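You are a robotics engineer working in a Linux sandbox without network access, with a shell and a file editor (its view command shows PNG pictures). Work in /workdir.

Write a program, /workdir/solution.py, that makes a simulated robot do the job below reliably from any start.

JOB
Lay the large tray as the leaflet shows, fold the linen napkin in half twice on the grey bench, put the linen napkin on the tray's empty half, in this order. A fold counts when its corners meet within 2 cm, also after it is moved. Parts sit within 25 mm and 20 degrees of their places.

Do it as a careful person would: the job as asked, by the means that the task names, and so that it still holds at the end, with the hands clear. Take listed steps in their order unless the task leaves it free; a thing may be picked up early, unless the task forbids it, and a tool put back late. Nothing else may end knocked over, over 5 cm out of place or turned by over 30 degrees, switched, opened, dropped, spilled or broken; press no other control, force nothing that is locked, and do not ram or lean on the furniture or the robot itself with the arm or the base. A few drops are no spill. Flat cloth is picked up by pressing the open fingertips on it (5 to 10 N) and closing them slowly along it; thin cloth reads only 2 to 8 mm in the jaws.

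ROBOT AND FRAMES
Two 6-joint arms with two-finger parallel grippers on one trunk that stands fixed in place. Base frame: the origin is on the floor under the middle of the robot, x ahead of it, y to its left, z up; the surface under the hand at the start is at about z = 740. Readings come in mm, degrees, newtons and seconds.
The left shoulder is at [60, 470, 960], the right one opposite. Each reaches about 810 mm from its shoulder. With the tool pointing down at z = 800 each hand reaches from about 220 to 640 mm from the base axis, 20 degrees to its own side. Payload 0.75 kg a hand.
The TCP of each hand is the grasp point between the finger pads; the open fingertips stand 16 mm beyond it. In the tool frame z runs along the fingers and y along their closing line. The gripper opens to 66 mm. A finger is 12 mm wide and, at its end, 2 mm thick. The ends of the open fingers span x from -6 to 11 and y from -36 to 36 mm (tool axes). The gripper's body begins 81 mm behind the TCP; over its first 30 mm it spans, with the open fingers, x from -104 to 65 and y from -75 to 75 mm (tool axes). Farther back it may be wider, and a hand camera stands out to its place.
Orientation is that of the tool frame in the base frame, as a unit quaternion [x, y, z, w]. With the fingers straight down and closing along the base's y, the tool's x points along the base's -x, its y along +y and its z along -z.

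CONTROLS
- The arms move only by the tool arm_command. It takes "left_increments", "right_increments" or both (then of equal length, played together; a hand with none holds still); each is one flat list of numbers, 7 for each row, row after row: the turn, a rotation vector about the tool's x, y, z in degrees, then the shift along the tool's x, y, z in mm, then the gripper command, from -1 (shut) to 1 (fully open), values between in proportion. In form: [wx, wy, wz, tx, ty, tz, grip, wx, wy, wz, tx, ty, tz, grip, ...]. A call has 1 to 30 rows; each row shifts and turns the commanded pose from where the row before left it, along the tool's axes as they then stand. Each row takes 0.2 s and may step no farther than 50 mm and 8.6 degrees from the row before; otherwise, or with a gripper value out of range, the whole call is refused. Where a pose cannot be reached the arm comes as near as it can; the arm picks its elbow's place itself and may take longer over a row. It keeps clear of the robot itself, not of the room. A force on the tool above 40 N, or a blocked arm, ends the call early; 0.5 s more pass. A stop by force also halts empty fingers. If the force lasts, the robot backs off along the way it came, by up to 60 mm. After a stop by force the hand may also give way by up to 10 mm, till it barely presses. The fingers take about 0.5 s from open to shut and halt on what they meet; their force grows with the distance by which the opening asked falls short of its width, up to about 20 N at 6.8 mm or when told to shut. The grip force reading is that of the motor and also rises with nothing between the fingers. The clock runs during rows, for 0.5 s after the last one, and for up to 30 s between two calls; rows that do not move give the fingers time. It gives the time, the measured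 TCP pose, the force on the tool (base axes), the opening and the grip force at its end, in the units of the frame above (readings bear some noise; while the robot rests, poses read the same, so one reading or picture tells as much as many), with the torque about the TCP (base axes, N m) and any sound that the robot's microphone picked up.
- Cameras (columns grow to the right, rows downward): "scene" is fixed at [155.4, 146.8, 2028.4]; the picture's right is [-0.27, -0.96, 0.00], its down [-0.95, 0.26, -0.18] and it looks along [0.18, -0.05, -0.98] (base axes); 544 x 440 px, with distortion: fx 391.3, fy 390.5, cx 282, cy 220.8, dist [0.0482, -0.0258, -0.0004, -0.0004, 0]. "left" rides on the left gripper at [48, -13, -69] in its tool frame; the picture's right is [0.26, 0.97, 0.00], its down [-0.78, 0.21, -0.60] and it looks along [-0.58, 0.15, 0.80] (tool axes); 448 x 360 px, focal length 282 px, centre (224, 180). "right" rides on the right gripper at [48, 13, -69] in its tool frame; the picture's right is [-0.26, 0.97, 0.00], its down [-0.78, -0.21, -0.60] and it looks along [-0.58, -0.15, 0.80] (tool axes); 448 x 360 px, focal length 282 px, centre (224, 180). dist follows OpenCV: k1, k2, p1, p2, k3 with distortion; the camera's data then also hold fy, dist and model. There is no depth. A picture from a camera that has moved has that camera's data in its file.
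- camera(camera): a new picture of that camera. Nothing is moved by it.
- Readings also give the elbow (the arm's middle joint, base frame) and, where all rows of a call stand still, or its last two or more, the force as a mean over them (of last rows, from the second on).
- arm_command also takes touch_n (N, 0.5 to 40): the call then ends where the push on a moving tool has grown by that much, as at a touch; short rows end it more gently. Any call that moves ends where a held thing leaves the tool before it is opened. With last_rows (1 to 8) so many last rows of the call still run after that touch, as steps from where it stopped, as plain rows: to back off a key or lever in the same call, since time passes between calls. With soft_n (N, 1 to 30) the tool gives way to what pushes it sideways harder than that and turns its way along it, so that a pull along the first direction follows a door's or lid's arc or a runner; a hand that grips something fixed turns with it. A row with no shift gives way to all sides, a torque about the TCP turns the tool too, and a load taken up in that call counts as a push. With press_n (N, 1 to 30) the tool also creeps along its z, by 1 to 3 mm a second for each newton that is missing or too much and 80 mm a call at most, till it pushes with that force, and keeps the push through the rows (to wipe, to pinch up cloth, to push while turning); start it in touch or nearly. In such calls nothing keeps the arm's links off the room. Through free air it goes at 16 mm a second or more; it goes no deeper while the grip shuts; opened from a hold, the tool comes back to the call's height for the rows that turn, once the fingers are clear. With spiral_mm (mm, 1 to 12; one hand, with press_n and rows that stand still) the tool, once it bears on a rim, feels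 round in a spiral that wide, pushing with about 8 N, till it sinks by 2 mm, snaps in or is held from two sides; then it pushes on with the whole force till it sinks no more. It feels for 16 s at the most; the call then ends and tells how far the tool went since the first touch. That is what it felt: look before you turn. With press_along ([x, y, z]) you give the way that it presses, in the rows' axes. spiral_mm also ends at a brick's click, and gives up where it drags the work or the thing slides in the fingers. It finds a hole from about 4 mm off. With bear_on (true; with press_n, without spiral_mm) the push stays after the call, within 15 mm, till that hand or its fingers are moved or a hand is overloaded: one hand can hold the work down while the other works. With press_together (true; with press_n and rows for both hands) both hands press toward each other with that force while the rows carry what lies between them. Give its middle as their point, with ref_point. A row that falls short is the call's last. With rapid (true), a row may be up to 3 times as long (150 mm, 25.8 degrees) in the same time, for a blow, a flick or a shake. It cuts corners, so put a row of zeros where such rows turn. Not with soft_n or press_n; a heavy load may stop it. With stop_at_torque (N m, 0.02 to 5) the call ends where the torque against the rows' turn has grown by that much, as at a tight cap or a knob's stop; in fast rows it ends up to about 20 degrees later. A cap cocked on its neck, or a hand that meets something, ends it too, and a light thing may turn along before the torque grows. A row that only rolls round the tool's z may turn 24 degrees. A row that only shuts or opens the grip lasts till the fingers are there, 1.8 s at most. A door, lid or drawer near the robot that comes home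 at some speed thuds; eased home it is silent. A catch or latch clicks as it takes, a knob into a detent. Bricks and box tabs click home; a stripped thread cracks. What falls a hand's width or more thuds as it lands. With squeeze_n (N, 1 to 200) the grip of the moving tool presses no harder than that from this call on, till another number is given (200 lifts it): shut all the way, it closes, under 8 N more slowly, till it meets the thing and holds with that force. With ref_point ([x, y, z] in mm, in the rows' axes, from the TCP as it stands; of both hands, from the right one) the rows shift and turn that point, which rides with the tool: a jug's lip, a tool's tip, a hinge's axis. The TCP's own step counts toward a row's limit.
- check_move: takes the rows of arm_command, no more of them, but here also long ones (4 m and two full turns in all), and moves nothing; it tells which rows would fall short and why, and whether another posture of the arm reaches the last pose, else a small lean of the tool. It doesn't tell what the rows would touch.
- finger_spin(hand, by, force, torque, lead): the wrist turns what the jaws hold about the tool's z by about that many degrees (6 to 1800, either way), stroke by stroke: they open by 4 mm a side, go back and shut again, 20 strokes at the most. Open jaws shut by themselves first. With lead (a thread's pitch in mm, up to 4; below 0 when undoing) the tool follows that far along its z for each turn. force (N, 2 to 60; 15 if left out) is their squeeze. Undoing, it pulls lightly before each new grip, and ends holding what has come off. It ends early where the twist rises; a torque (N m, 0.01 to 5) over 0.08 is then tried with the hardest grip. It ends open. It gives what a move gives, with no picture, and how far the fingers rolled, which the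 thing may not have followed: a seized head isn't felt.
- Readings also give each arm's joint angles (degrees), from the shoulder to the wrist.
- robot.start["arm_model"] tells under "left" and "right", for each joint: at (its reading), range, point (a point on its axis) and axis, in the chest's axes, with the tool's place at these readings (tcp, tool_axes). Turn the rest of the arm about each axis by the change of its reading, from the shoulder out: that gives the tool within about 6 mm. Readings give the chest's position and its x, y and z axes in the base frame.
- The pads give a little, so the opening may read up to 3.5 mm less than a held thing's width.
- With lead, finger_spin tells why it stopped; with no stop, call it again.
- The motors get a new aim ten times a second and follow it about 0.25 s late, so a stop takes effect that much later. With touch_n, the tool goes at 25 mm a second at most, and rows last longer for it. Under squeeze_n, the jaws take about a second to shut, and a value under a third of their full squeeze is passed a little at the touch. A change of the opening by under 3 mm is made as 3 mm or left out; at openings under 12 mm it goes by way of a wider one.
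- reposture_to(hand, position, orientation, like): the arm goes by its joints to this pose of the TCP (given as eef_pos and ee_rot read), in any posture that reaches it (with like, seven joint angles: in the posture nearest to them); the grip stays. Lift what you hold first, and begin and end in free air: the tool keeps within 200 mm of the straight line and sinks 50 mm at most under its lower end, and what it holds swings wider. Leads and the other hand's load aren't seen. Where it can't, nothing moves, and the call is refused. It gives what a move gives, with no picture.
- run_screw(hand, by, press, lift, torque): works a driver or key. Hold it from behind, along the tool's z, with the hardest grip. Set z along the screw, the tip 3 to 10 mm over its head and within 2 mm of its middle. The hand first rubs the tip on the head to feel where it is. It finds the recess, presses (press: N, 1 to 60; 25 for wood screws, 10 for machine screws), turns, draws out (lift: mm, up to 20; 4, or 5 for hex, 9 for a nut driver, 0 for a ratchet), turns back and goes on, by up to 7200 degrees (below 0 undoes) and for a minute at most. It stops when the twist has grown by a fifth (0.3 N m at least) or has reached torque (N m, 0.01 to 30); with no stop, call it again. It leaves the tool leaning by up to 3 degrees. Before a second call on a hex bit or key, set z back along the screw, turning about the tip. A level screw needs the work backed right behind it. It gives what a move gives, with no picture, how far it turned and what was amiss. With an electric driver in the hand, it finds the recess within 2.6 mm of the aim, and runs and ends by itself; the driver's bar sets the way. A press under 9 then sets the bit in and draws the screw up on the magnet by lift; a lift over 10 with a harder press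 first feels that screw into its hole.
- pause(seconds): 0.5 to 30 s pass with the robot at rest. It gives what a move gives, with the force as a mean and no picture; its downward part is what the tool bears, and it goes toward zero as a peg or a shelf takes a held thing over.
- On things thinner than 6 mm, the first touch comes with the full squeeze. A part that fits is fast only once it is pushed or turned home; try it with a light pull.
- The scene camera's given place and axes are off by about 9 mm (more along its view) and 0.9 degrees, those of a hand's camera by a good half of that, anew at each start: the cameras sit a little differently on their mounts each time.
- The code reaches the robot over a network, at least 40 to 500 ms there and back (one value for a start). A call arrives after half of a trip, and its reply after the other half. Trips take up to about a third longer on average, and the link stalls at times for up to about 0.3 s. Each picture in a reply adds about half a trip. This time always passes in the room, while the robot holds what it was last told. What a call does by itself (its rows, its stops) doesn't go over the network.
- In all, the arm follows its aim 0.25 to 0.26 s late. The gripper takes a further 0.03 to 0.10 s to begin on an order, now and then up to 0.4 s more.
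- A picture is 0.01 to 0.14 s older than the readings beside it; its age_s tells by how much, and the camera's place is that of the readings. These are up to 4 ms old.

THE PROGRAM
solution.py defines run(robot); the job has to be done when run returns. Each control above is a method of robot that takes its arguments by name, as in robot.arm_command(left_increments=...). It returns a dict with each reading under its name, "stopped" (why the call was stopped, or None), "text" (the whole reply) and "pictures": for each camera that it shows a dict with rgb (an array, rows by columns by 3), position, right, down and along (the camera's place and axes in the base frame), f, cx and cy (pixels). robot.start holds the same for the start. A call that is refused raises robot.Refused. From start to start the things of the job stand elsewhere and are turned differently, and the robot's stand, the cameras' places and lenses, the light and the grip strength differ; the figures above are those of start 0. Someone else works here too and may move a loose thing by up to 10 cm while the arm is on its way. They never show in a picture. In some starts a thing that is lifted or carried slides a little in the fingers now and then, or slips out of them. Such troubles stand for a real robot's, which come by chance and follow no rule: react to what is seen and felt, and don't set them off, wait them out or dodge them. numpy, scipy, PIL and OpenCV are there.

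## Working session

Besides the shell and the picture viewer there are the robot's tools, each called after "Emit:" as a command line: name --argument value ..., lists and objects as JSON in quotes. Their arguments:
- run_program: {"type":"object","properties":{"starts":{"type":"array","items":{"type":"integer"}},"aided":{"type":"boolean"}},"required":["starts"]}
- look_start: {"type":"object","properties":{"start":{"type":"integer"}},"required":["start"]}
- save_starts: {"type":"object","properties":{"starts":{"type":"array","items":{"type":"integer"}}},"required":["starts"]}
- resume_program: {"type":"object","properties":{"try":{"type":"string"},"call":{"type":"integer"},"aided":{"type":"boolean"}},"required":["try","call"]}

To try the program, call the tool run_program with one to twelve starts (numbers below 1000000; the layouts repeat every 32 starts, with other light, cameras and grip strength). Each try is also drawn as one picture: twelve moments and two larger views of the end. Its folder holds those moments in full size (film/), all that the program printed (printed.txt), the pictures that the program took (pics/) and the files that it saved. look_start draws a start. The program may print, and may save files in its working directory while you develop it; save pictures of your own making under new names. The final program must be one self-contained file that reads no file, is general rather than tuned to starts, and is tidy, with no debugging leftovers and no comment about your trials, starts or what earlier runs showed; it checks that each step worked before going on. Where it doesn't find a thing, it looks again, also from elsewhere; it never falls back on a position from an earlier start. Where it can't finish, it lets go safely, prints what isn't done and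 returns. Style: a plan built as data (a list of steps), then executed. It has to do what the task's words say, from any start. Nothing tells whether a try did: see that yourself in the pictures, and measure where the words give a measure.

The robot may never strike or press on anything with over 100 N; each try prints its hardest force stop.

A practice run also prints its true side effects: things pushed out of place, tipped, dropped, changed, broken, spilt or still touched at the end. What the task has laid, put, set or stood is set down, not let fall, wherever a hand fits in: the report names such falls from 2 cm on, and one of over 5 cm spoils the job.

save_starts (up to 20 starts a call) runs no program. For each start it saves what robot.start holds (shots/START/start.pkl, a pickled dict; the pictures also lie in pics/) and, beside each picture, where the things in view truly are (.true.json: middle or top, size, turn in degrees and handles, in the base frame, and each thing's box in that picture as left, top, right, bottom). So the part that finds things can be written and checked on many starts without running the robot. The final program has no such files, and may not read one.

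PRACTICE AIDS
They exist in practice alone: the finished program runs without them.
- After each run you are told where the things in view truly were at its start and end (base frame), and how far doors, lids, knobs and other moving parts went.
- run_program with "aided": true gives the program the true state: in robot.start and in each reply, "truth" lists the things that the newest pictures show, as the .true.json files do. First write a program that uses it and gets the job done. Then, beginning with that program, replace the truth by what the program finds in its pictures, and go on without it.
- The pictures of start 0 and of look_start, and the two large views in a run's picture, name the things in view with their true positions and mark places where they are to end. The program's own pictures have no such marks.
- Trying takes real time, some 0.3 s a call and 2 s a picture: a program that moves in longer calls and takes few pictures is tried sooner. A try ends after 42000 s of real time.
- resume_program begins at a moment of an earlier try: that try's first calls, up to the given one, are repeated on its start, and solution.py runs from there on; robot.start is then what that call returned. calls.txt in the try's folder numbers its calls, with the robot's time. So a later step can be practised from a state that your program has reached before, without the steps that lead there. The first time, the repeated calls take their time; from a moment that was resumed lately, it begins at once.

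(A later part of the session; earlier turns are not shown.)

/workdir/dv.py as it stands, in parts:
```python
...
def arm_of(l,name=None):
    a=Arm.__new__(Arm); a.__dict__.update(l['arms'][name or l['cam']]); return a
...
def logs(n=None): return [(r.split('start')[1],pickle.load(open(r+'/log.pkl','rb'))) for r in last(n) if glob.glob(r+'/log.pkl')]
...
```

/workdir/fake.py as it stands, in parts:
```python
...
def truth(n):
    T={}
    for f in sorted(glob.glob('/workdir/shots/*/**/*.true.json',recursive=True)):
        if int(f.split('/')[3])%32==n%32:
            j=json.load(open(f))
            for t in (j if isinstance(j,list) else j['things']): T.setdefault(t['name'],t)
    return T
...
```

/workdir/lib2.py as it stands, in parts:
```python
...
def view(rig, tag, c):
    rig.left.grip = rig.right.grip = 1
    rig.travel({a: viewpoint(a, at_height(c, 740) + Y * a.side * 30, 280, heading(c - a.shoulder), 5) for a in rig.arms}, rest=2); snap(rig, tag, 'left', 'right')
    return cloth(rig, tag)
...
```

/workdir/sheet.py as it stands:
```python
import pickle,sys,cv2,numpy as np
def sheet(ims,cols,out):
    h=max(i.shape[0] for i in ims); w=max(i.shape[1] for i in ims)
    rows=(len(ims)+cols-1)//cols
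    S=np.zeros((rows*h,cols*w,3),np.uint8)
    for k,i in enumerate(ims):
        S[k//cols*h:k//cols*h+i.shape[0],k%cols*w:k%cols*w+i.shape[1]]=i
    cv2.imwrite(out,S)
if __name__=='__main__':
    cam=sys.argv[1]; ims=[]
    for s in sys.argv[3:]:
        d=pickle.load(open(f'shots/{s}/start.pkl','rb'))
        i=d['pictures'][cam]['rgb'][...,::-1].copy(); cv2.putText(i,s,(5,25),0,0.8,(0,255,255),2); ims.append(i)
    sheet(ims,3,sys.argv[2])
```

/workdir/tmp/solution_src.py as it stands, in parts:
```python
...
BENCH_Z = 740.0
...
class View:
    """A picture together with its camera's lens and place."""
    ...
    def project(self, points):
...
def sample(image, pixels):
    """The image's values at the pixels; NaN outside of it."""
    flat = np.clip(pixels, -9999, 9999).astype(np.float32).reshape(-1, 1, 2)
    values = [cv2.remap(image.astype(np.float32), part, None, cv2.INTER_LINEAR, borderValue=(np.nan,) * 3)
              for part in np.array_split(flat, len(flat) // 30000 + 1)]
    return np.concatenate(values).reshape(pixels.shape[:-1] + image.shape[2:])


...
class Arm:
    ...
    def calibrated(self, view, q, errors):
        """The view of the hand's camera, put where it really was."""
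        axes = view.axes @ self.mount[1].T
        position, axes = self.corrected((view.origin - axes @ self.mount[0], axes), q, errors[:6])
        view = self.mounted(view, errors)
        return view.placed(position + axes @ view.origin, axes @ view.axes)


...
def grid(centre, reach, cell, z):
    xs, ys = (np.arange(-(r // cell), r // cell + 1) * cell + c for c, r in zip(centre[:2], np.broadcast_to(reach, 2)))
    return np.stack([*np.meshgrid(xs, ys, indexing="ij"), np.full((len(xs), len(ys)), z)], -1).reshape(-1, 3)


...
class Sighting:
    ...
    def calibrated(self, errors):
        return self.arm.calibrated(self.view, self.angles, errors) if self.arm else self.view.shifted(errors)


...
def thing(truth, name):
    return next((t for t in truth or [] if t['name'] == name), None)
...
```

```bash
cd /workdir; cat dry.py ca.py cb.py sw.py vw.py; ls runs
```

```text
"""Kinematic dry run of solution.py with perception replaced by the start's truth and the program's own beliefs."""
import sys,os,time
from fake import *
for n in sys.argv[1:]:
    G={'__name__':'sol'}; exec(compile(open('solution.py').read(),'solution.py','exec'),G)
    f=Fake(int(n),G); T=f.start['truth']; A=np.array
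    def see(self,th,view,around,reach):
        if th.centre is None:
            p=G['true_place'](T,th.name); b=G['thing'](T,'grey bench')['top']
            if th.name=='tray': p=A([b[0]-170,b[1]-265,740.]),0.
            if th.name=='leaflet' and not p: p=A([780,b[1]-250,740.]),0.
            if th.name=='napkin': c=A(G['thing'](T,'linen napkin')['own_corners']); p=p[0],G['wrap'](G['heading'](c[0]-c[1]),90)
            th.centre,th.yaw=p[0],G['wrap'](p[1],th.symmetry)
            if th.name=='sugar sachet': th.holder.centre,th.holder.yaw=th.centre,th.yaw
        th.centre=G['at_height'](th.centre,self.level(th,th.centre))
        if th.name=='napkin': th.corners=th.outline(th.centre,th.yaw)
        return True
    G['Table'].see=see; G['still_there']=lambda *a:True; G['Napkin'].as_seen=lambda s,v,p:p
    G['calibrate']=lambda t:see(t,t.napkin,0,0,0); survey=G['survey']
    def sv(t): survey(t); t.front=t.tray.centre[0]-190
    G['survey']=sv; G['report']=lambda *a:0
    os.chdir('tmp'); t0=time.time(); G['run'](f); os.chdir('..')
    print(n,'t',round(f.t),'calls',f.calls,f'cpu {time.time()-t0:.0f}')
    for x in G['NOTES']:
        if x.startswith(('Trace','plan','TROUBLE','option')): print('    ',x.split('tool')[0][:900 if x[0]=='T' else 150])
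# cloth table: per start fold 1 mismatch, fold 2 offsets (top pair minus bottom pair: along = toward free end, tang = toward open edge), carry
from dv import *
import re,json
def own(l):
    t=thing(l['truth'],'linen napkin'); return None if not t else A(t['own_corners'])[:,:2]
def spread(c): return round(np.linalg.norm(c[:,None]-c,axis=2).max())
def nums(s): return [float(x) for x in re.findall(r'-?\d+\.?\d*',s)]
rows=[]
for r in last(sys.argv[1]):
    s=r.split('start')[1]
    if not glob.glob(r+'/log.pkl'): continue
    L=pickle.load(open(r+'/log.pkl','rb')); N=open(r+'/notes.txt').read().split('\n')
    var=next(l for l in N if l.startswith('VARIANT')); var=re.sub(r"[{}' ]","",var[8:]); var=','.join(x for x in re.findall(r'\w+:(?:\([^)]*\)|[^,]+)',var) if x.split(':')[0] in sys.argv[2:])
    laid=[i for i,l in enumerate(L) if l['tag']=='laid']; out=[f'{s:>3} {var}']
    pos={int(l.split()[1]):k for k,l in enumerate(N) if l.startswith('pic ')}
    for f,i in enumerate(laid[:2]):
        before=N[:pos[i]]; plan=nums([l for l in before if l.startswith('plan fold')][-1])
        mid,ang,end,eang=A(plan[:2]),plan[3],A(plan[4:6]),plan[7]
        p=max(k for k in range(i) if L[k]['tag']=='pinch'); cp=next(own(L[k]) for k in (p,p-1) if own(L[k]) is not None)
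        j=next((k for k in range(i+1,len(L)) if L[k]['tag'].startswith('locate nap') and own(L[k]) is not None),None)
        if j is None: break
        c=own(L[j]); t=thing(L[j]['truth'],'linen napkin')
        n0,n1=polar(ang-90)[:2],polar(eang-90)[:2]; way=np.sign((end-c.mean(0))@n1); ahead=n1*way; left=polar(eang)[:2]
        top=((cp-mid)@n0*way<0)
        pin=[l for l in before if l.startswith('REL pinch')][-2:]; w=[nums(l.split(' w ')[1])[0] for l in pin]; lv=[nums(l)[1] for l in pin]
        asym=abs((cp[top].mean(0)-mid)@n0)-abs((cp[~top].mean(0)-mid)@n0)
        B=np.c_[-ahead,left]
        if f==0:
            lr=(cp-mid)@polar(ang)[:2]>0
            d=[(c[top&m].mean(0)-c[~top&m].mean(0))@B for m in (lr,~lr)]
            out.append(f"F1 lean {plan[10]:.0f},{plan[13]:.0f} w{way:.0f} L{d[0].round().astype(int).tolist()} R{d[1].round().astype(int).tolist()} h{t['top_z']-740:.0f} o{t['lies_open']}")
            upper=top
        else:
            ref=c[~top&~upper].mean(0)   # outer corner of the bottom pair
            pts=[(c[m].mean(0)-ref)@B for m in (~top&upper,top&upper,top&~upper)]
            out.append(f"F2 {ang:.0f}>{eang:.0f} w{w} lv{lv} asym {asym:.0f} "+' '.join(str(q.round().astype(int).tolist()) for q in pts).replace(', ',',')+f" h{t['top_z']-740:.0f} = {spread(c)}")
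    dr=[i for i,l in enumerate(L) if l['tag']=='drawn']
    if dr:
        cs=[own(L[k]) for k in (dr[0]-1,dr[0],len(L)-1)]; out.append('C '+'>'.join(str(spread(c)) if c is not None else '?' for c in cs))
    print(' | '.join(out))
# carry: offsets of the other corners from the bottom-most one in the napkin's own frame (along = toward free end, tang = toward open edge) per stage
from dv import *
import re
def own(l):
    t=thing(l['truth'],'linen napkin'); return None if not t else A(t['own_corners'])[:,:2]
def nums(s): return [float(x) for x in re.findall(r'-?\d+\.?\d*',s)]
for run in sys.argv[1:]:
  for r in last(run):
    s=r.split('start')[1]
    L=pickle.load(open(r+'/log.pkl','rb')); N=open(r+'/notes.txt').read().split('\n')
    laid=[i for i,l in enumerate(L) if l['tag']=='laid']; dr=[i for i,l in enumerate(L) if l['tag']=='drawn']
    if not dr: continue
    pos={int(l.split()[1]):k for k,l in enumerate(N) if l.startswith('pic ')}; tops=[]
    for i in laid[:2]:
        plan=nums([l for l in N[:pos[i]] if l.startswith('plan fold')][-1]); mid,ang,end,eang=A(plan[:2]),plan[3],A(plan[4:6]),plan[7]
        p=max(k for k in range(i) if L[k]['tag']=='pinch'); cp=next(own(L[k]) for k in (p,p-1) if own(L[k]) is not None)
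        c=own(L[i+1]); way=np.sign((end-c.mean(0))@polar(eang-90)[:2]); tops.append((cp-mid)@polar(ang-90)[:2]*way<0)
    upper,top=tops; out=[]
    for k in (dr[0]-3,dr[0]-1,dr[0],len(L)-1):
        c=own(L[k])
        if c is None: out.append('?'); continue
        t=thing(L[k]['truth'],'linen napkin'); h=heading(c.mean(0)-A(t['centre'][:2]))
        B=np.c_[polar(h+45)[:2],polar(h-45)[:2]]
        pts=[(c[m].mean(0)-c[~top&~upper].mean(0))@B for m in (~top&upper,top&upper,top&~upper)]
        out.append(''.join(str(q.round().astype(int).tolist()) for q in pts).replace(', ',',')+f"={round(np.linalg.norm(c[:,None]-c,axis=2).max())}")
    pin=[l for l in N if l.startswith('REL pinch')][-1]; var=next(l for l in N if l.startswith('VARIANT'))
    print(run,s,var.split("'grip': ")[-1][:9] if 'grip' in var else '',' > '.join(out),pin[12:].replace('level','lv')[:52])
# compact list of see / ERR / hover notes per start
import sys,glob,re
from dv import last
for r in last(sys.argv[1]):
    s=r.split('start')[1]
    if len(sys.argv)>3 and s not in sys.argv[3].split(','): continue
    out=[]; pic=''
    for l in open(r+'/notes.txt'):
        w=l.split()
        if not w: continue
        if w[0]=='pic': pic=w[1]+w[2][0]; continue
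        if re.search(sys.argv[2],l): out.append(pic+' '+re.sub(r'\s+',' ',l.strip()).replace('[ ','[').replace(' ]',']').replace('sugar ','').replace('. ',' ')[:150]); pic=''
    print('==',s,' |'.join(out))
# vw.py run|- starts|- cols scale sel...   sel: index, a:b, tag or tag/cam-letter
from dv import *
run,starts,cols,sc,*sel=sys.argv[1:]; ims=[]
for s,L in logs(None if run=='-' else run):
    if starts!='-' and s not in starts.split(','): continue
    idx=[]
    for q in sel or [':']:
        if ':' in q: a,b=q.split(':'); idx+=list(range(len(L)))[int(a) if a else None:int(b) if b else None]
        elif q.lstrip('-').isdigit(): idx.append(int(q)%len(L))
        else:
            t,c=(q.split('/')+[''])[:2]; idx+=[i for i,l in enumerate(L) if l['tag'].startswith(t) and l['cam'].startswith(c)]
    ims+=[tile(L[i],float(sc),f'{s}:{i}') for i in sorted(set(idx))]
sheet(ims,int(cols),'tmp/a.png')
002_start1
003_start0
004_start0
004_start2
004_start5
005_start0
007_start0
007_start32
007_start64
007_start96
009_start1
009_start129
009_start161
009_start3
009_start33
009_start65
009_start97
010_start1
010_start129
010_start161
010_start33
010_start65
010_start97
011_start1
011_start129
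011_start161
011_start33
011_start65
011_start97
012_start1
012_start129
012_start161
012_start33
012_start65
012_start97
013_start1
013_start129
013_start161
013_start33
013_start65
013_start97
014_start1
014_start129
014_start161
014_start33
014_start65
014_start97
015_start1
015_start129
015_start161
015_start33
015_start65
015_start97
016_start0
016_start1
016_start128
016_start129
016_start160
016_start161
016_start32
016_start33
016_start64
016_start65
016_start96
016_start97
017_start33
018_start33
019_start0
019_start1
019_start128
019_start129
019_start161
019_start193
019_start32
019_start33
019_start64
019_start65
019_start96
019_start97
021_start1
021_start101
021_start11
021_start33
021_start37
021_start41
021_start43
021_start5
021_start65
021_start69
021_start9
021_start97
022_start0
022_start1
022_start101
022_start32
022_start33
022_start37
022_start43
022_start5
022_start64
022_start65
022_start96
022_start97
023_start0
023_start1
023_start128
023_start129
023_start161
023_start193
023_start32
023_start33
023_start64
023_start65
023_start96
023_start97
024_start0
024_start1
024_start128
024_start129
024_start161
024_start193
024_start32
024_start33
024_start64
024_start65
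024_start96
024_start97
025_start0
025_start11
025_start9
026_start0
026_start1
026_start11
026_start128
026_start129
026_start32
026_start33
026_start43
026_start64
026_start65
026_start96
026_start97
027_start0
027_start1
027_start11
027_start128
027_start129
027_start32
027_start33
027_start43
027_start64
027_start65
027_start96
027_start97
028_start0
028_start1
028_start11
028_start15
028_start2
028_start3
028_start4
028_start5
028_start6
028_start7
028_start8
028_start9
029_start0
029_start1
029_start10
029_start11
029_start2
029_start3
029_start4
029_start5
029_start6
029_start7
029_start8
029_start9
030_start12
030_start13
030_start14
030_start15
030_start32
030_start33
030_start34
030_start35
030_start36
030_start37
030_start38
030_start39
```

```bash
cd /workdir && python3 ca.py 030 grip; python3 cb.py 030; cat fake.py dv.py
```

```text
 12 grip:(0,22) | F1 lean 10,-20 w-1 L[2, -1] R[-4, -2] h18 o0.44 | F2 74>90 w[3.1, 2.1] lv[-0.1, 0.1] asym 9 [3,1] [9,-8] [11,-12] h29 = 16 | C 23>23>20
 13 grip:(0,22) | F1 lean 10,-20 w-1 L[-1, 2] R[2, 1] h12 o0.47 | F2 74>90 w[1.8, 1.8] lv[0.1, -0.1] asym -1 [-14,13] [-6,7] [-12,9] h21 = 19 | C 21>22>21
 14 grip:(0,22) | F1 lean 0,30 w1 L[11, 1] R[9, 0] h17 o0.44 | F2 103>105 w[2.0, 3.5] lv[-0.5, 0.1] asym -15 [1,16] [3,11] [4,5] h25 = 16 | C 17>16>16
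 15 grip:(-90,40) | F1 lean 0,30 w1 L[1, 1] R[-2, 0] h15 o0.45 | F2 104>75 w[2.0, 2.1] lv[-0.1, -0.1] asym -5 [-4,6] [2,4] [10,0] h18 = 15 | C 15>41>43
 32 grip:(0,22) | F1 lean 0,30 w1 L[2, 1] R[1, 1] h19 o0.46 | F2 103>105 w[1.9, 1.9] lv[-0.4, 0.1] asym -0 [-1,3] [9,-1] [12,-1] h16 = 13 | C 24>23>21
 33 grip:(-90,40) | F1 lean 10,-20 w-1 L[5, -1] R[1, -2] h16 o0.48 | F2 74>90 w[2.0, 3.8] lv[0.2, 0.3] asym 2 [-3,7] [5,1] [10,-4] h22 = 17 | C 16>17>17
 34 grip:(-90,60) | F1 lean -20,20 w1 L[-1, 3] R[-2, 3] h13 o0.45 | F2 95>90 w[2.3, 2.0] lv[0.0, -0.0] asym 10 [4,5] [11,-5] [22,-7] h24 = 23 | C 21>24>24
 35 grip:(-90,60) | F1 lean -10,20 w1 L[3, 4] R[8, 5] h12 o0.45 | F2 94>75 w[5.1, 2.1] lv[0.0, -0.2] asym 3 [-2,7] [7,6] [12,-2] h16 = 17
 36 grip:(-90,60) | F1 lean 20,-20 w-1 L[3, -4] R[-5, -3] h15 o0.46 | F2 75>90 w[4.3, 2.0] lv[0.2, -0.1] asym 4 [4,-2] [11,-11] [18,-15] h20 = 23 | C 24>23>23
 37 grip:(-90,60) | F1 lean 0,30 w1 L[1, 0] R[-5, 1] h21 o0.46 | F2 104>90 w[1.7, 2.0] lv[-0.1, -0.1] asym 8 [1,4] [10,-4] [18,-4] h21 = 19 | C 17>22>20
 38 grip:(-90,60)
 39 grip:(-90,40)
030 12 (0, 22)} [3,1][9,-8][11,-12]=16 > [3,2][15,-17][14,-13]=23 > [6,1][13,-19][12,-15]=23 > [6,1][12,-16][12,-15]=20 lv -4.2 -4.2 shift -1.4 -0.0 z 1.5 F 7 w 2.4 None
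030 13 (0, 22)} [-14,13][-6,7][-12,9]=19 > [-15,14][-2,-2][-8,6]=21 > [-16,15][-7,-1][-12,6]=22 > [-15,15][-5,0][-11,5]=21 lv -4.1 -4.3 shift -0.9 -0.6 z 1.1 F 9 w 2.4 None
030 14 (0, 22)} [0,16][3,11][3,5]=16 > [1,17][1,13][4,5]=17 > [0,16][1,7][4,2]=16 > [1,16][0,10][5,3]=16 lv -4.2 -4.0 shift -0.8 -0.1 z 1.3 F 3 w 2.1 None
030 15 (-90, 40) [-3,6][2,4][10,0]=15 > [-4,8][-4,3][9,0]=15 > [-3,7][5,-28][18,-28]=41 > [-4,6][6,-29][18,-31]=43 lv 4.1 4.1 shift 2.1 3.2 z 6.0 F 2 w 2.0 None
030 32 (0, 22)} [-1,3][9,-1][12,-2]=13 > [-2,5][16,-12][12,-3]=24 > [-2,5][15,-12][11,-3]=23 > [-2,4][13,-11][11,-3]=21 lv -3.8 -3.7 shift -0.3 0.7 z 2.3 F 10 w 2.2 None
030 33 (-90, 40) [-3,7][5,1][10,-4]=17 > [-2,7][0,9][9,-4]=16 > [-2,7][1,6][10,-5]=17 > [-2,8][1,7][9,-5]=17 lv 4.1 3.9 shift -0.3 -1.2 z 0.9 F 1 w 2.0 None
030 34 (-90, 60) [4,5][11,-5][22,-7]=23 > [7,2][8,-2][21,-4]=21 > [7,2][12,-7][22,-9]=24 > [8,1][12,-7][23,-8]=24 lv 4.1 3.8 shift -0.2 0.4 z 1.3 F 8 w 2.0 None
030 36 (-90, 60) [4,-2][11,-11][18,-15]=23 > [2,-1][14,-14][19,-15]=24 > [1,0][11,-13][17,-15]=23 > [2,0][12,-14][18,-15]=23 lv 3.9 4.0 shift -1.6 -0.1 z 1.0 F 1 w 2.7 None
030 37 (-90, 60) [1,4][10,-5][18,-5]=19 > [2,2][9,-7][17,-4]=17 > [1,5][12,-10][19,-6]=22 > [1,4][12,-10][18,-6]=20 lv 3.9 4.0 shift -0.1 1.7 z 1.0 F 10 w 2.4 None
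"""Offline dry run of solution.py's motion with a kinematic stand-in (pictures and truth stay those of the start)."""
import pickle,sys,numpy as np,json,glob
from scipy.spatial.transform import Rotation as R
import os
def truth(n):
    T={}
    for f in sorted(glob.glob('/workdir/shots/*/**/*.true.json',recursive=True)):
        if int(f.split('/')[3])%32==n%32:
            j=json.load(open(f))
            for t in (j if isinstance(j,list) else j['things']): T.setdefault(t['name'],t)
    return T
class Fake:
    class Refused(Exception): pass
    def __init__(s,n,G):
        s.start=pickle.load(open(f'shots/{n}/start.pkl','rb')); s.start['truth']=list(truth(n).values()); s.G=G; s.t=0; s.calls=0; s.told=set(); s.thick=1.6
        s.arms={k:G['Arm'](k,s.start) for k in ('left','right')}; s.p={k:a.reading for k,a in s.arms.items()}; s.grip={k:1 for k in s.arms}
    def reply(s):
        r=dict(stopped=None,time_s=s.t,text='')
        for k,a in s.arms.items():
            q=a.joints(*s.p[k]); r.update({k+'_eef_pos':s.p[k][0],k+'_ee_rot':R.from_matrix(s.p[k][1]).as_quat(),k+'_joint angles':np.insert(q,2,0),k+'_width':max(s.thick,(s.grip[k]+1)*33),k+'_contact_force':[0,0,0],k+'_finger_force':10})
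        return r
    def arm_command(s,**kw):
        s.calls+=1
        if 'squeeze_n' in kw: s.thick=49 if kw['squeeze_n']<20 else 1.6
        for k,a in s.arms.items():
            rows=np.reshape(kw.get(k+'_increments',[]),(-1,7))
            for r in rows:
                assert np.linalg.norm(r[:3])<=8.6 and np.linalg.norm(r[3:6])<=50,r
                p,m=s.p[k]; q0=a.joints(p,m); s.p[k]=p+m@r[3:6],m@R.from_rotvec(np.radians(r[:3])).as_matrix(); s.grip[k]=r[6]
                sl=a.slack(*s.p[k]); dq=np.abs(a.joints(*s.p[k])-q0).max()
                if (sl<-1 or dq>40) and s.calls not in s.told: s.told.add(s.calls); print('call',s.calls,k,'slack %.1f dq %.0f'%(sl,dq),np.round(s.p[k][0]))
        s.t+=0.5+0.2*max(len(kw.get(k+'_increments',[]))//7 for k in s.arms)
        return s.reply()
    def camera(s,camera): return dict(pictures={camera:s.start['pictures'][camera]},truth=s.start['truth'])
import glob,sys,time
src=''.join(open(f).read() for f in sorted(glob.glob('src/*.py')))
src=src.replace('__CAL__','{}').replace('__STATE__','None')
exec(compile(src,'solution_src','exec'))
open('tmp/solution_src.py','w').write(src)
from sheet import sheet
def load(run): return pickle.load(open(sorted(glob.glob(f'runs/{run}*'))[0]+'/log.pkl','rb'))
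def arm_of(l,name=None):
    a=Arm.__new__(Arm); a.__dict__.update(l['arms'][name or l['cam']]); return a
def view_of(l):
    v=View(l['pic'])
    if l['cam']=='scene': return v.shifted(l['scene_error'])
    a=arm_of(l); return a.calibrated(v,a.angles,a.errors)
def canvas(v,sc=1):
    return cv2.resize(v.rgb[...,::-1].astype(np.uint8),None,fx=sc,fy=sc,interpolation=cv2.INTER_CUBIC)
def dots(im,px,col=(0,0,255),sc=1,r=1):
    for p in np.reshape(px,(-1,2)):
        if np.all(np.abs(p)<3000): cv2.circle(im,tuple(np.int32(((p+.5)*sc-.5)*16)),int(r*16),col,-1,cv2.LINE_AA,4)
def last(n=None):
    n=n or sorted(glob.glob('runs/*/log.pkl'))[-1].split('/')[1][:3]
    return sorted(glob.glob(f'runs/{n}*'),key=lambda r:int(r.split('start')[1].split('_')[0]))
def logs(n=None): return [(r.split('start')[1],pickle.load(open(r+'/log.pkl','rb'))) for r in last(n) if glob.glob(r+'/log.pkl')]
def tile(l,sc,label=''):
    im=l['pic']['rgb'][...,::-1].copy()
    im=cv2.rotate(im,cv2.ROTATE_180) if l['cam']!='scene' else cv2.resize(im,(448,360),interpolation=cv2.INTER_AREA)
    im=cv2.resize(im,None,fx=sc,fy=sc,interpolation=cv2.INTER_AREA if sc<1 else cv2.INTER_CUBIC)
    cv2.putText(im,f"{label} {l['cam'][0]} {l['tag']}",(4,14),0,0.45,(0,255,255),1,cv2.LINE_AA); return im
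```

```bash
cd /workdir && time python3 dry.py 7 3 2>&1 | tail -40; ls shots | sort -n | tr '\n' ' '
```

```text
7 t 271 calls 97 cpu 6
     plan saucer right [ 479. -603.  748.] 180 ease 6.79 
     plan cup right [ 479. -603.  752.] 180.0 ease 5.59 
     plan sugar sachet right [ 361. -601.  748.] 90.0 ease 4.13 
     plan fold [ 450. -150.  740.] 92.05 to [ 400. -120.  740.] 175.0 [ 20. -30.  10.] [ -4. -30. -20.] ease 6.39
     plan fold [404.4 -70.2 740. ] 85.0 to [425. -20. 740.] 90.0 [32. 30. 20.] [32. 30. 20.] ease 9.0
     option -46.66 left -8.99 90.0 8.0 8.0 20.0 -23.2
     option -46.66 right 5.97 -90.0 8.0 8.0 30.0 -23.2
3 t 315 calls 120 cpu 6
     plan saucer left [390. -80. 748.] 9.0 ease 10.79 
     plan saucer right [ 429. -253.  748.] 0 ease 6.79 
     plan cup left [390. -80. 748.] 133.0 ease 13.15 
     plan cup right [ 429. -253.  752.] 180.0 ease 9.52 
     plan sugar sachet right [ 311. -251.  748.] 90.0 ease 4.13 
     plan fold [343. 234. 740.] 89.59 to [400.  80. 740.] 5.0 [ -4.  30. -10.] [24. 30. 20.] ease 6.28
     plan fold [395.6 129.8 740. ] 95.0 to [380. 120. 740.] 75.0 [32. 30. 30.] [32. 30. 20.] ease 8.94
     option -95.71 left -8.21 90.0 8.0 8.0 10.0 5.46
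     option -95.71 right 2.9 90.0 16.0 8.0 20.0 5.46
0 1 2 3 4 5 6 7 8 9 10 11 12 13 14 15 32 33 34 35 36 37 38 39 40 41 42 43 44 45 46 47 64 65 66 69 73 75 96 97 98 101 128 129 160 161 193 225 
real	0m12.997s
user	0m12.487s
sys	0m0.692s
```

```bash
cd /workdir && python3 sw.py 030 "plan fold|TROUBLE|front|option|corners|ERR nap" 39,35; cat runs/030_start39/printed.txt | tail -5; python3 - <<'E'
from fake import *
for n in range(16):
    T=truth(n); 
    def g(k): 
        t=T.get(k); 
        return None if not t else (np.round((t.get('centre') or t.get('top'))[:2]).astype(int).tolist(), round(t.get('yaw',0)))
    print(n,'bench',np.round(T['grey bench']['top'][:2]).tolist(),T['grey bench'].get('size'),'tray',g('large wooden tray'),'nap',g('linen napkin'),'hold',g('sugar holder') or [ (k,g(k)) for k in T if 'hold' in k], 'sau',g('green saucer'),'cup',g('green cup'), 'leaf',[g(k) for k in T if 'leaf' in k])
print(T.keys())
E
```

```text
== 35 0s corners [[490.7, 388.1], [212.3, 389.6], [211.3, 108.1], [493.5, 111.5]] [20 18 20 20] |13s front 190 |45r RESULT lay the sachet in front of the saucer 282.1 |46l corners [[484.4, 374.8], [203.8, 376.7], [202.1, 97.0], [481.7, 94.6]] [17 19 14 16] | ERR napkin [-1.7 1.5 0.] | plan fold [343 235.7 740.] 89.57 to [400 80 740.] 5.0 [-4 30 -10.] [24 30 20.] ease 6.28 |53r corners [[529.2, 199.3], [245.1, 183.3], [257.2, 65.9], [540.0, 85.1]] [18 19 20 20] | ERR napkin [-0.4 11.6 0.] |54r corners [[529.3, 199.4], [245.4, 183.1], [257.3, 65.6], [539.4, 85.5]] [18 19 20 20] | ERR napkin [-0.4 12.3 0.] | plan fold [391.2 130.3 740.] 93.66 to [380 120 740.] 75.0 [32 30 30.] [32 30 20.] ease 9.0 |61r corners [[411.7, 183.0], [289.3, 210.8], [262.7, 101.1], [381.6, 71.4]] [19 19 18 14] | ERR napkin [-3.3 11.6 0.] |63r corners [[413.1, 183.0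], [289.4, 211.1], [263.2, 103.2], [379.8, 69.9]] [19 19 17 12] | ERR napkin [-4 17.6 0.] | option -95.71 left -8.36 90.0 8.0 8.0 10.0 3.91 | option -95.71 right -9.16 90.0 8.0 8.0 30.0 3.91 | TROUBLE put the napkin on the tray's empty half no hand can draw the napkin onto the tray
== 39 0s corners [[576.5, 9.8], [300.6, 0.5], [309.0, -275.7], [583.8, -263.9]] [20 20 20 20] |13s front 302.5 |49r RESULT lay the sachet in front of the saucer 276.9 |50r corners [[577.9, -4.1], [298.9, -16.2], [310.0, -296.0], [590.2, -283.7]] [15 19 18 16] | ERR napkin [-6.7 -4 0.] | plan fold [444.5 -150 740.] 92.49 to [460 -40 740.] 155.0 [20 -30 -30.] [12 -30 -30.] ease -2.33 | TROUBLE fold the napkin in half the hands cannot fold the napkin from where it lies
Could not fold the napkin in half: the hands cannot fold the napkin from where it lies.
Not done: fold the napkin in half; fold the napkin in half again; put the napkin on the tray's empty half.
0 bench [560.0, -150.0] [1280.0, 720.0] tray ([390, -415], -90) nap ([400, -50], 0) hold ([566, -303], -78) sau ([326, 265], -85) cup ([639, 252], 117) leaf [([737, -483], -98)]
1 bench [610.0, -150.0] [1280.0, 720.0] tray ([440, -415], -90) nap ([450, -50], 0) hold ([635, -357], -95) sau ([337, 254], -117) cup ([594, 213], 32) leaf [([806, -377], -96)]
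2 bench [610.0, -50.0] [1280.0, 720.0] tray ([440, -315], -90) nap ([450, 50], 0) hold ([629, -267], -84) sau ([366, 304], -102) cup ([646, 289], 149) leaf []
3 bench [560.0, 100.0] [1280.0, 720.0] tray ([390, -165], -90) nap ([343, 234], 0) hold ([572, -59], -113) sau ([417, 437], 99) cup ([656, 191], 133) leaf [([756, -176], -99)]
4 bench [610.0, -200.0] [1280.0, 720.0] tray ([440, -465], -90) nap ([481, -106], 0) hold ([649, -346], -92) sau ([359, 208], -117) cup ([550, 223], -72) leaf []
5 bench [560.0, -100.0] [1280.0, 720.0] tray ([390, -365], -90) nap ([400, 0], 0) hold ([580, -113], -66) sau ([366, 333], 16) cup ([634, 200], 46) leaf [([785, -352], -93)]
6 bench [610.0, -200.0] [1280.0, 720.0] tray ([440, -465], -90) nap ([450, -100], 0) hold ([625, -276], -76) sau ([329, 146], 71) cup ([638, 179], -68) leaf [([821, -462], -82)]
7 bench [610.0, -250.0] [1280.0, 720.0] tray ([440, -515], -90) nap ([450, -150], 0) hold ([629, -354], -80) sau ([338, 184], -86) cup ([524, 92], -37) leaf [([781, -471], -86)]
8 bench [610.0, -150.0] [1280.0, 720.0] tray ([440, -415], -90) nap ([450, -50], 0) hold ([624, -261], -106) sau ([335, 175], 176) cup ([521, 274], 164) leaf [([813, -317], -84)]
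9 bench [610.0, -50.0] [1280.0, 720.0] tray None nap ([442, 42], 0) hold [] sau ([356, 323], -86) cup ([665, 180], -74) leaf []
10 bench [560.0, -150.0] [1280.0, 720.0] tray ([390, -415], -90) nap ([381, -53], 0) hold ([582, -230], -88) sau ([368, 233], -86) cup ([552, 271], 130) leaf [([732, -438], -92)]
11 bench [560.0, -100.0] [1280.0, 720.0] tray ([390, -365], -90) nap ([386, 16], 0) hold ([566, -218], -94) sau ([400, 396], -84) cup ([582, 274], -81) leaf [([733, -239], -95)]
12 bench [610.0, -200.0] [1280.0, 720.0] tray ([440, -465], -90) nap ([489, -82], 0) hold ([632, -337], -81) sau ([342, 178], -6) cup ([560, 204], -85) leaf [([818, -313], -98)]
13 bench [610.0, -200.0] [1280.0, 720.0] tray ([440, -465], -90) nap ([466, -80], 0) hold ([652, -294], -103) sau ([348, 207], -160) cup ([559, 192], -155) leaf [([811, -412], -85)]
14 bench [560.0, -150.0] [1280.0, 720.0] tray ([390, -415], -90) nap ([375, -53], 0) hold ([579, -360], -71) sau ([417, 218], -5) cup ([601, 197], 30) leaf [([796, -331], -88)]
15 bench [610.0, -50.0] [1280.0, 720.0] tray None nap ([450, 50], 0) hold [] sau ([418, 281], 174) cup ([701, 187], 86) leaf []
dict_keys(['green saucer', 'green cup', 'sugar sachet', 'linen napkin', 'grey bench', "tray's empty half", 'brass finial', 'dark post'])
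```

```bash
cd /workdir && for r in 029 030; do for d in runs/${r}_*; do echo -n "$(basename $d): $(grep -h '^front' $d/notes.txt) | "; done; echo; done; python3 vw.py 030 39,35,12,15 2 1.3 13
```

```text
029_start0: front 187.5 | 029_start1: front 237.5 | 029_start10: front 187.5 | 029_start11: front 132.5 | 029_start2: front 132.5 | 029_start3: front 132.5 | 029_start4: front 237.5 | 029_start5: front 187.5 | 029_start6: front 242.5 | 029_start7: front 232.5 | 029_start8: front 242.5 | 029_start9: front 242.5 | 
030_start12: front 242.5 | 030_start13: front 242.5 | 030_start14: front 190 | 030_start15: front 190 | 030_start32: front 197.5 | 030_start33: front 242.5 | 030_start34: front 237.5 | 030_start35: front 190 | 030_start36: front 242.5 | 030_start37: front 192.5 | 030_start38: front 242.5 | 030_start39: front 302.5 | 
```

View /workdir/tmp/a.png

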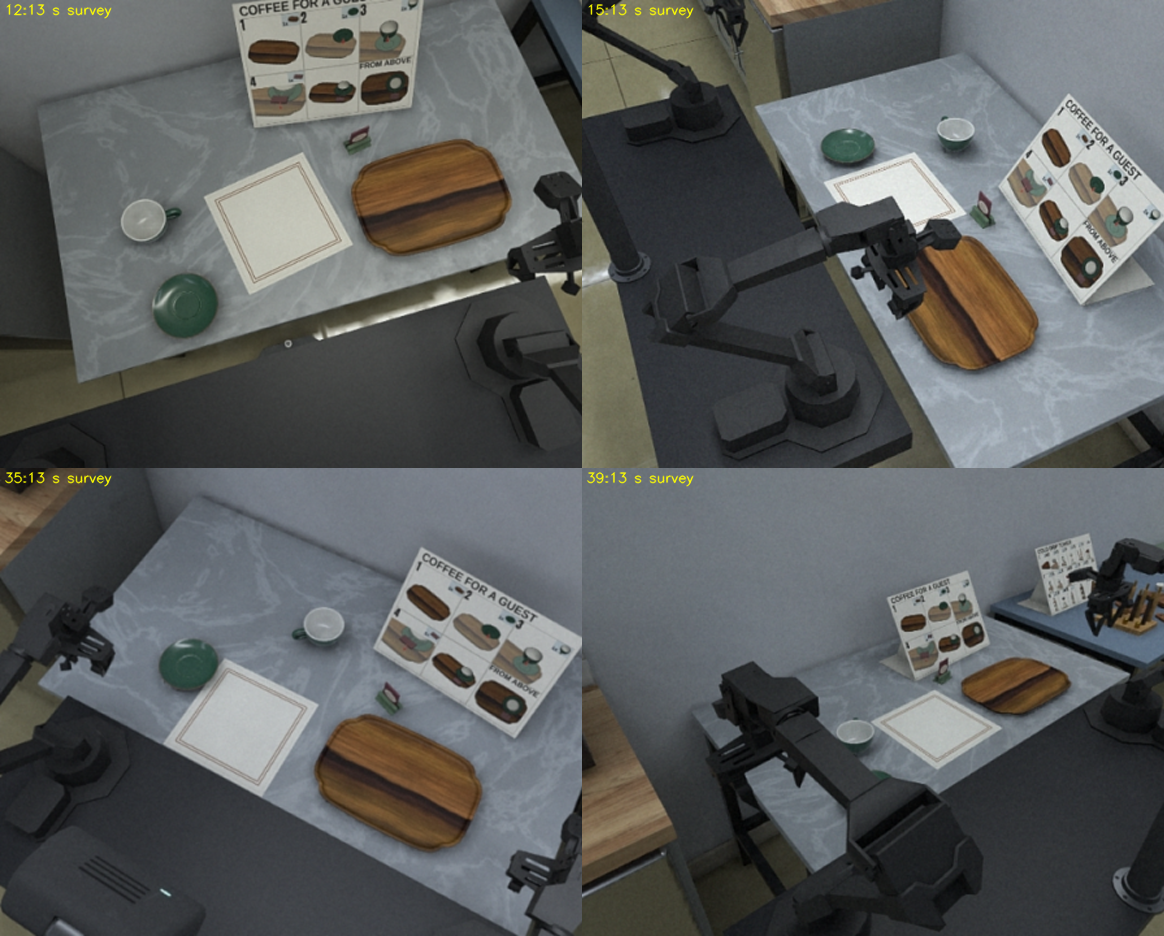

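```bash
cd /workdir && cat > t26.py <<'E'
# bench front edge from hand views
from dv import *
def front(view,y):
    strip = grid((255, y), (80, 300), 4.0, BENCH_Z).reshape(41, -1, 3)
    px=view.project(strip); inside=np.isfinite(sample(view.rgb,px)[...,0])
    light=np.log(sample(cv2.GaussianBlur(view.rgb,(0,0),0.8),px).mean(-1)+4)
    rise=(light[4:]-light[:-4]>0.2).sum(1)
    rise=ndimage.uniform_filter1d(rise.astype(float),3)
    return strip[2+rise.argmax(),0,0],int(rise.max()),int(inside[10].sum())
for run in ('029','030'):
  for s,L in logs(run):
    T=[thing(l['truth'],'grey bench') for l in L]; b=next(t for t in T if t)['top']
    cal=L[14]['arms']; out=[]
    for i in (6,11):
        l=L[i]; a=arm_of(L[14],l['cam']); v=a.calibrated(View(l['pic']),arm_of(l).angles,a.errors)
        nap=thing(L[0]['truth'],'linen napkin')['centre']
        out.append(front(v,nap[1]))
    print(run,s,b[0]-360,out,[L[i]['tag'] for i in (6,11,14)][2])
E
python3 t26.py; cat > t27.py <<'E'
# jumps of things between consecutive pictures, other than by transfers
from dv import *
for run in sys.argv[1:]:
  for s,L in logs(run):
    lastp={}; out=[]
    for i,l in enumerate(L):
        for t in l['truth'] or []:
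            if 'centre' not in t: continue
            n=t['name']; c=A(t['centre'])
            if n in lastp:
                j,c0=lastp[n]; tags={L[k]['tag'] for k in range(j,i+1)}
                d=np.linalg.norm((c-c0)[:2])
                if d>12 and not tags&{'over','down','hang','laid','drawn'}: out.append(f"{n} {d:.0f}mm {j}:{L[j]['tag']}@{L[j]['t']:.0f}>{i}:{l['tag']}@{l['t']:.0f}")
            lastp[n]=i,c
    if out: print(run,s,out)
E
python3 t27.py 028 029 030 2>&1 | cut -c1-330
```

```text
029 0 200.0 [(np.float64(263.0), 48, 83), (np.float64(259.0), 55, 71)] survey
029 1 250.0 [(np.float64(315.0), 35, 0), (np.float64(311.0), 44, 0)] locate leaflet
029 2 250.0 [(np.float64(311.0), 39, 0), (np.float64(307.0), 59, 13)] locate leaflet
029 3 200.0 [(np.float64(203.0), 58, 137), (np.float64(199.0), 61, 103)] locate leaflet
029 4 250.0 [(np.float64(183.0), 0, 0), (np.float64(183.0), 0, 0)] locate leaflet
029 5 200.0 [(np.float64(263.0), 41, 76), (np.float64(259.0), 43, 47)] survey
029 6 250.0 [(np.float64(315.0), 42, 12), (np.float64(311.0), 28, 0)] locate leaflet
029 7 250.0 [(np.float64(307.0), 56, 34), (np.float64(303.0), 40, 0)] locate leaflet
029 8 250.0 [(np.float64(315.0), 42, 0), (np.float64(311.0), 50, 0)] locate leaflet
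029 9 250.0 [(np.float64(319.0), 18, 0), (np.float64(299.0), 20, 0)] locate leaflet
029 10 200.0 [(np.float64(275.0), 43, 83), (np.float64(191.0), 42, 88)] locate leaflet
029 11 200.0 [(np.float64(271.0), 56, 78), (np.float64(279.0), 45, 49)] locate leaflet
030 12 250.0 [(np.float64(247.0), 8, 0), (np.float64(327.0), 6, 0)] locate leaflet
030 13 250.0 [(np.float64(327.0), 48, 0), (np.float64(327.0), 36, 0)] locate leaflet
030 14 200.0 [(np.float64(267.0), 41, 97), (np.float64(191.0), 63, 95)] locate leaflet
030 15 250.0 [(np.float64(315.0), 11, 0), (np.float64(307.0), 15, 0)] locate leaflet
030 32 200.0 [(np.float64(259.0), 65, 85), (np.float64(259.0), 49, 61)] locate leaflet
030 33 250.0 [(np.float64(311.0), 41, 0), (np.float64(311.0), 51, 0)] locate leaflet
030 34 250.0 [(np.float64(311.0), 23, 0), (np.float64(307.0), 56, 7)] locate leaflet
030 35 200.0 [(np.float64(195.0), 102, 132), (np.float64(203.0), 60, 100)] locate leaflet
030 36 250.0 [(np.float64(183.0), 0, 0), (np.float64(327.0), 0, 0)] locate leaflet
030 37 200.0 [(np.float64(195.0), 37, 71), (np.float64(315.0), 48, 43)] locate leaflet
030 38 250.0 [(np.float64(315.0), 37, 0), (np.float64(311.0), 6, 0)] locate leaflet
030 39 250.0 [(np.float64(303.0), 61, 39), (np.float64(303.0), 47, 0)] survey
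Traceback (most recent call last):
  File "/workdir/t27.py", line 13, in <module>
    if d>12 and not tags&{'over','down','hang','laid','drawn'}: out.append(f"{n} {d:.0f}mm {j}:{L[j]['tag']}@{L[j]['t']:.0f}>{i}:{l['tag']}@{l['t']:.0f}")
                                                                                                              ~~~~^^^^^
KeyError: 't'
```

```bash
cd /workdir && ls runs/030_start12; head -c 1500 runs/030_start12/printed.txt; tail -5 runs/030_start12/calls.txt | cut -c1-200
```

```text
calls.pkl
calls.txt
film
film.png
log.pkl
notes.txt
pics
printed.txt
solution.py
196 437.1 s arm_command
197 443.2 s arm_command
198 443.4 s camera
199 447.2 s arm_command
200 447.4 s camera
```

```bash
cd /workdir && sed -i "s/{L\[j\]\['t'\]:.0f}/{L[j].get('t') or 0:.0f}/; s/{l\['t'\]:.0f}/{l.get('t') or 0:.0f}/" t27.py && python3 t27.py 028 029 030 2>&1 | cut -c1-360
```

```text
028 0 ['green cup 94mm 14:hover cup@0>15:shut@0']
028 4 ['green cup 12mm 18:hover cup@0>19:shut@0']
028 7 ['sugar sachet 30mm 34:hover sugar sachet@0>35:shut@0', 'linen napkin 26mm 34:hover sugar sachet@0>35:shut@0', 'sugar sachet 15mm 35:shut@0>36:locate sugar sachet@0', 'linen napkin 15mm 35:shut@0>36:locate sugar sachet@0', 'sugar sachet 30mm 37:hover sugar sachet@0>38:shut@0', 'linen napkin 17mm 37:hover sugar sachet@0>38:shut@0', 'sugar sachet 14mm 38
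029 0 ['linen napkin 12mm 68:hover napkin@0>69:pinch@0']
029 1 ['green cup 91mm 29:locate cup@0>30:hover cup@0', 'linen napkin 16mm 70:hover napkin@0>71:pinch@0']
029 2 ['linen napkin 14mm 64:hover napkin@0>65:pinch@0']
029 3 ['linen napkin 14mm 70:hover napkin@0>71:pinch@0']
029 4 ['green cup 97mm 22:locate cup@0>23:hover cup@0']
029 6 ['linen napkin 17mm 59:hover napkin@0>60:pinch@0']
029 10 ['linen napkin 14mm 67:hover napkin@0>68:pinch@0']
030 12 ['linen napkin 17mm 63:hover napkin@0>64:pinch@0']
030 13 ['linen napkin 16mm 59:hover napkin@0>60:pinch@0']
030 14 ['linen napkin 17mm 64:hover napkin@0>65:pinch@0']
030 32 ['green saucer 79mm 16:locate saucer@0>17:hover saucer@0', 'linen napkin 14mm 71:hover napkin@0>72:pinch@0']
030 33 ['linen napkin 26mm 66:hover napkin@0>67:pinch@0']
030 34 ['linen napkin 17mm 65:hover napkin@0>66:pinch@0']
030 36 ['linen napkin 16mm 59:hover napkin@0>60:pinch@0']
030 37 ['linen napkin 15mm 64:hover napkin@0>65:pinch@0']
030 38 ['green cup 89mm 23:hover cup@0>24:shut@0']
```

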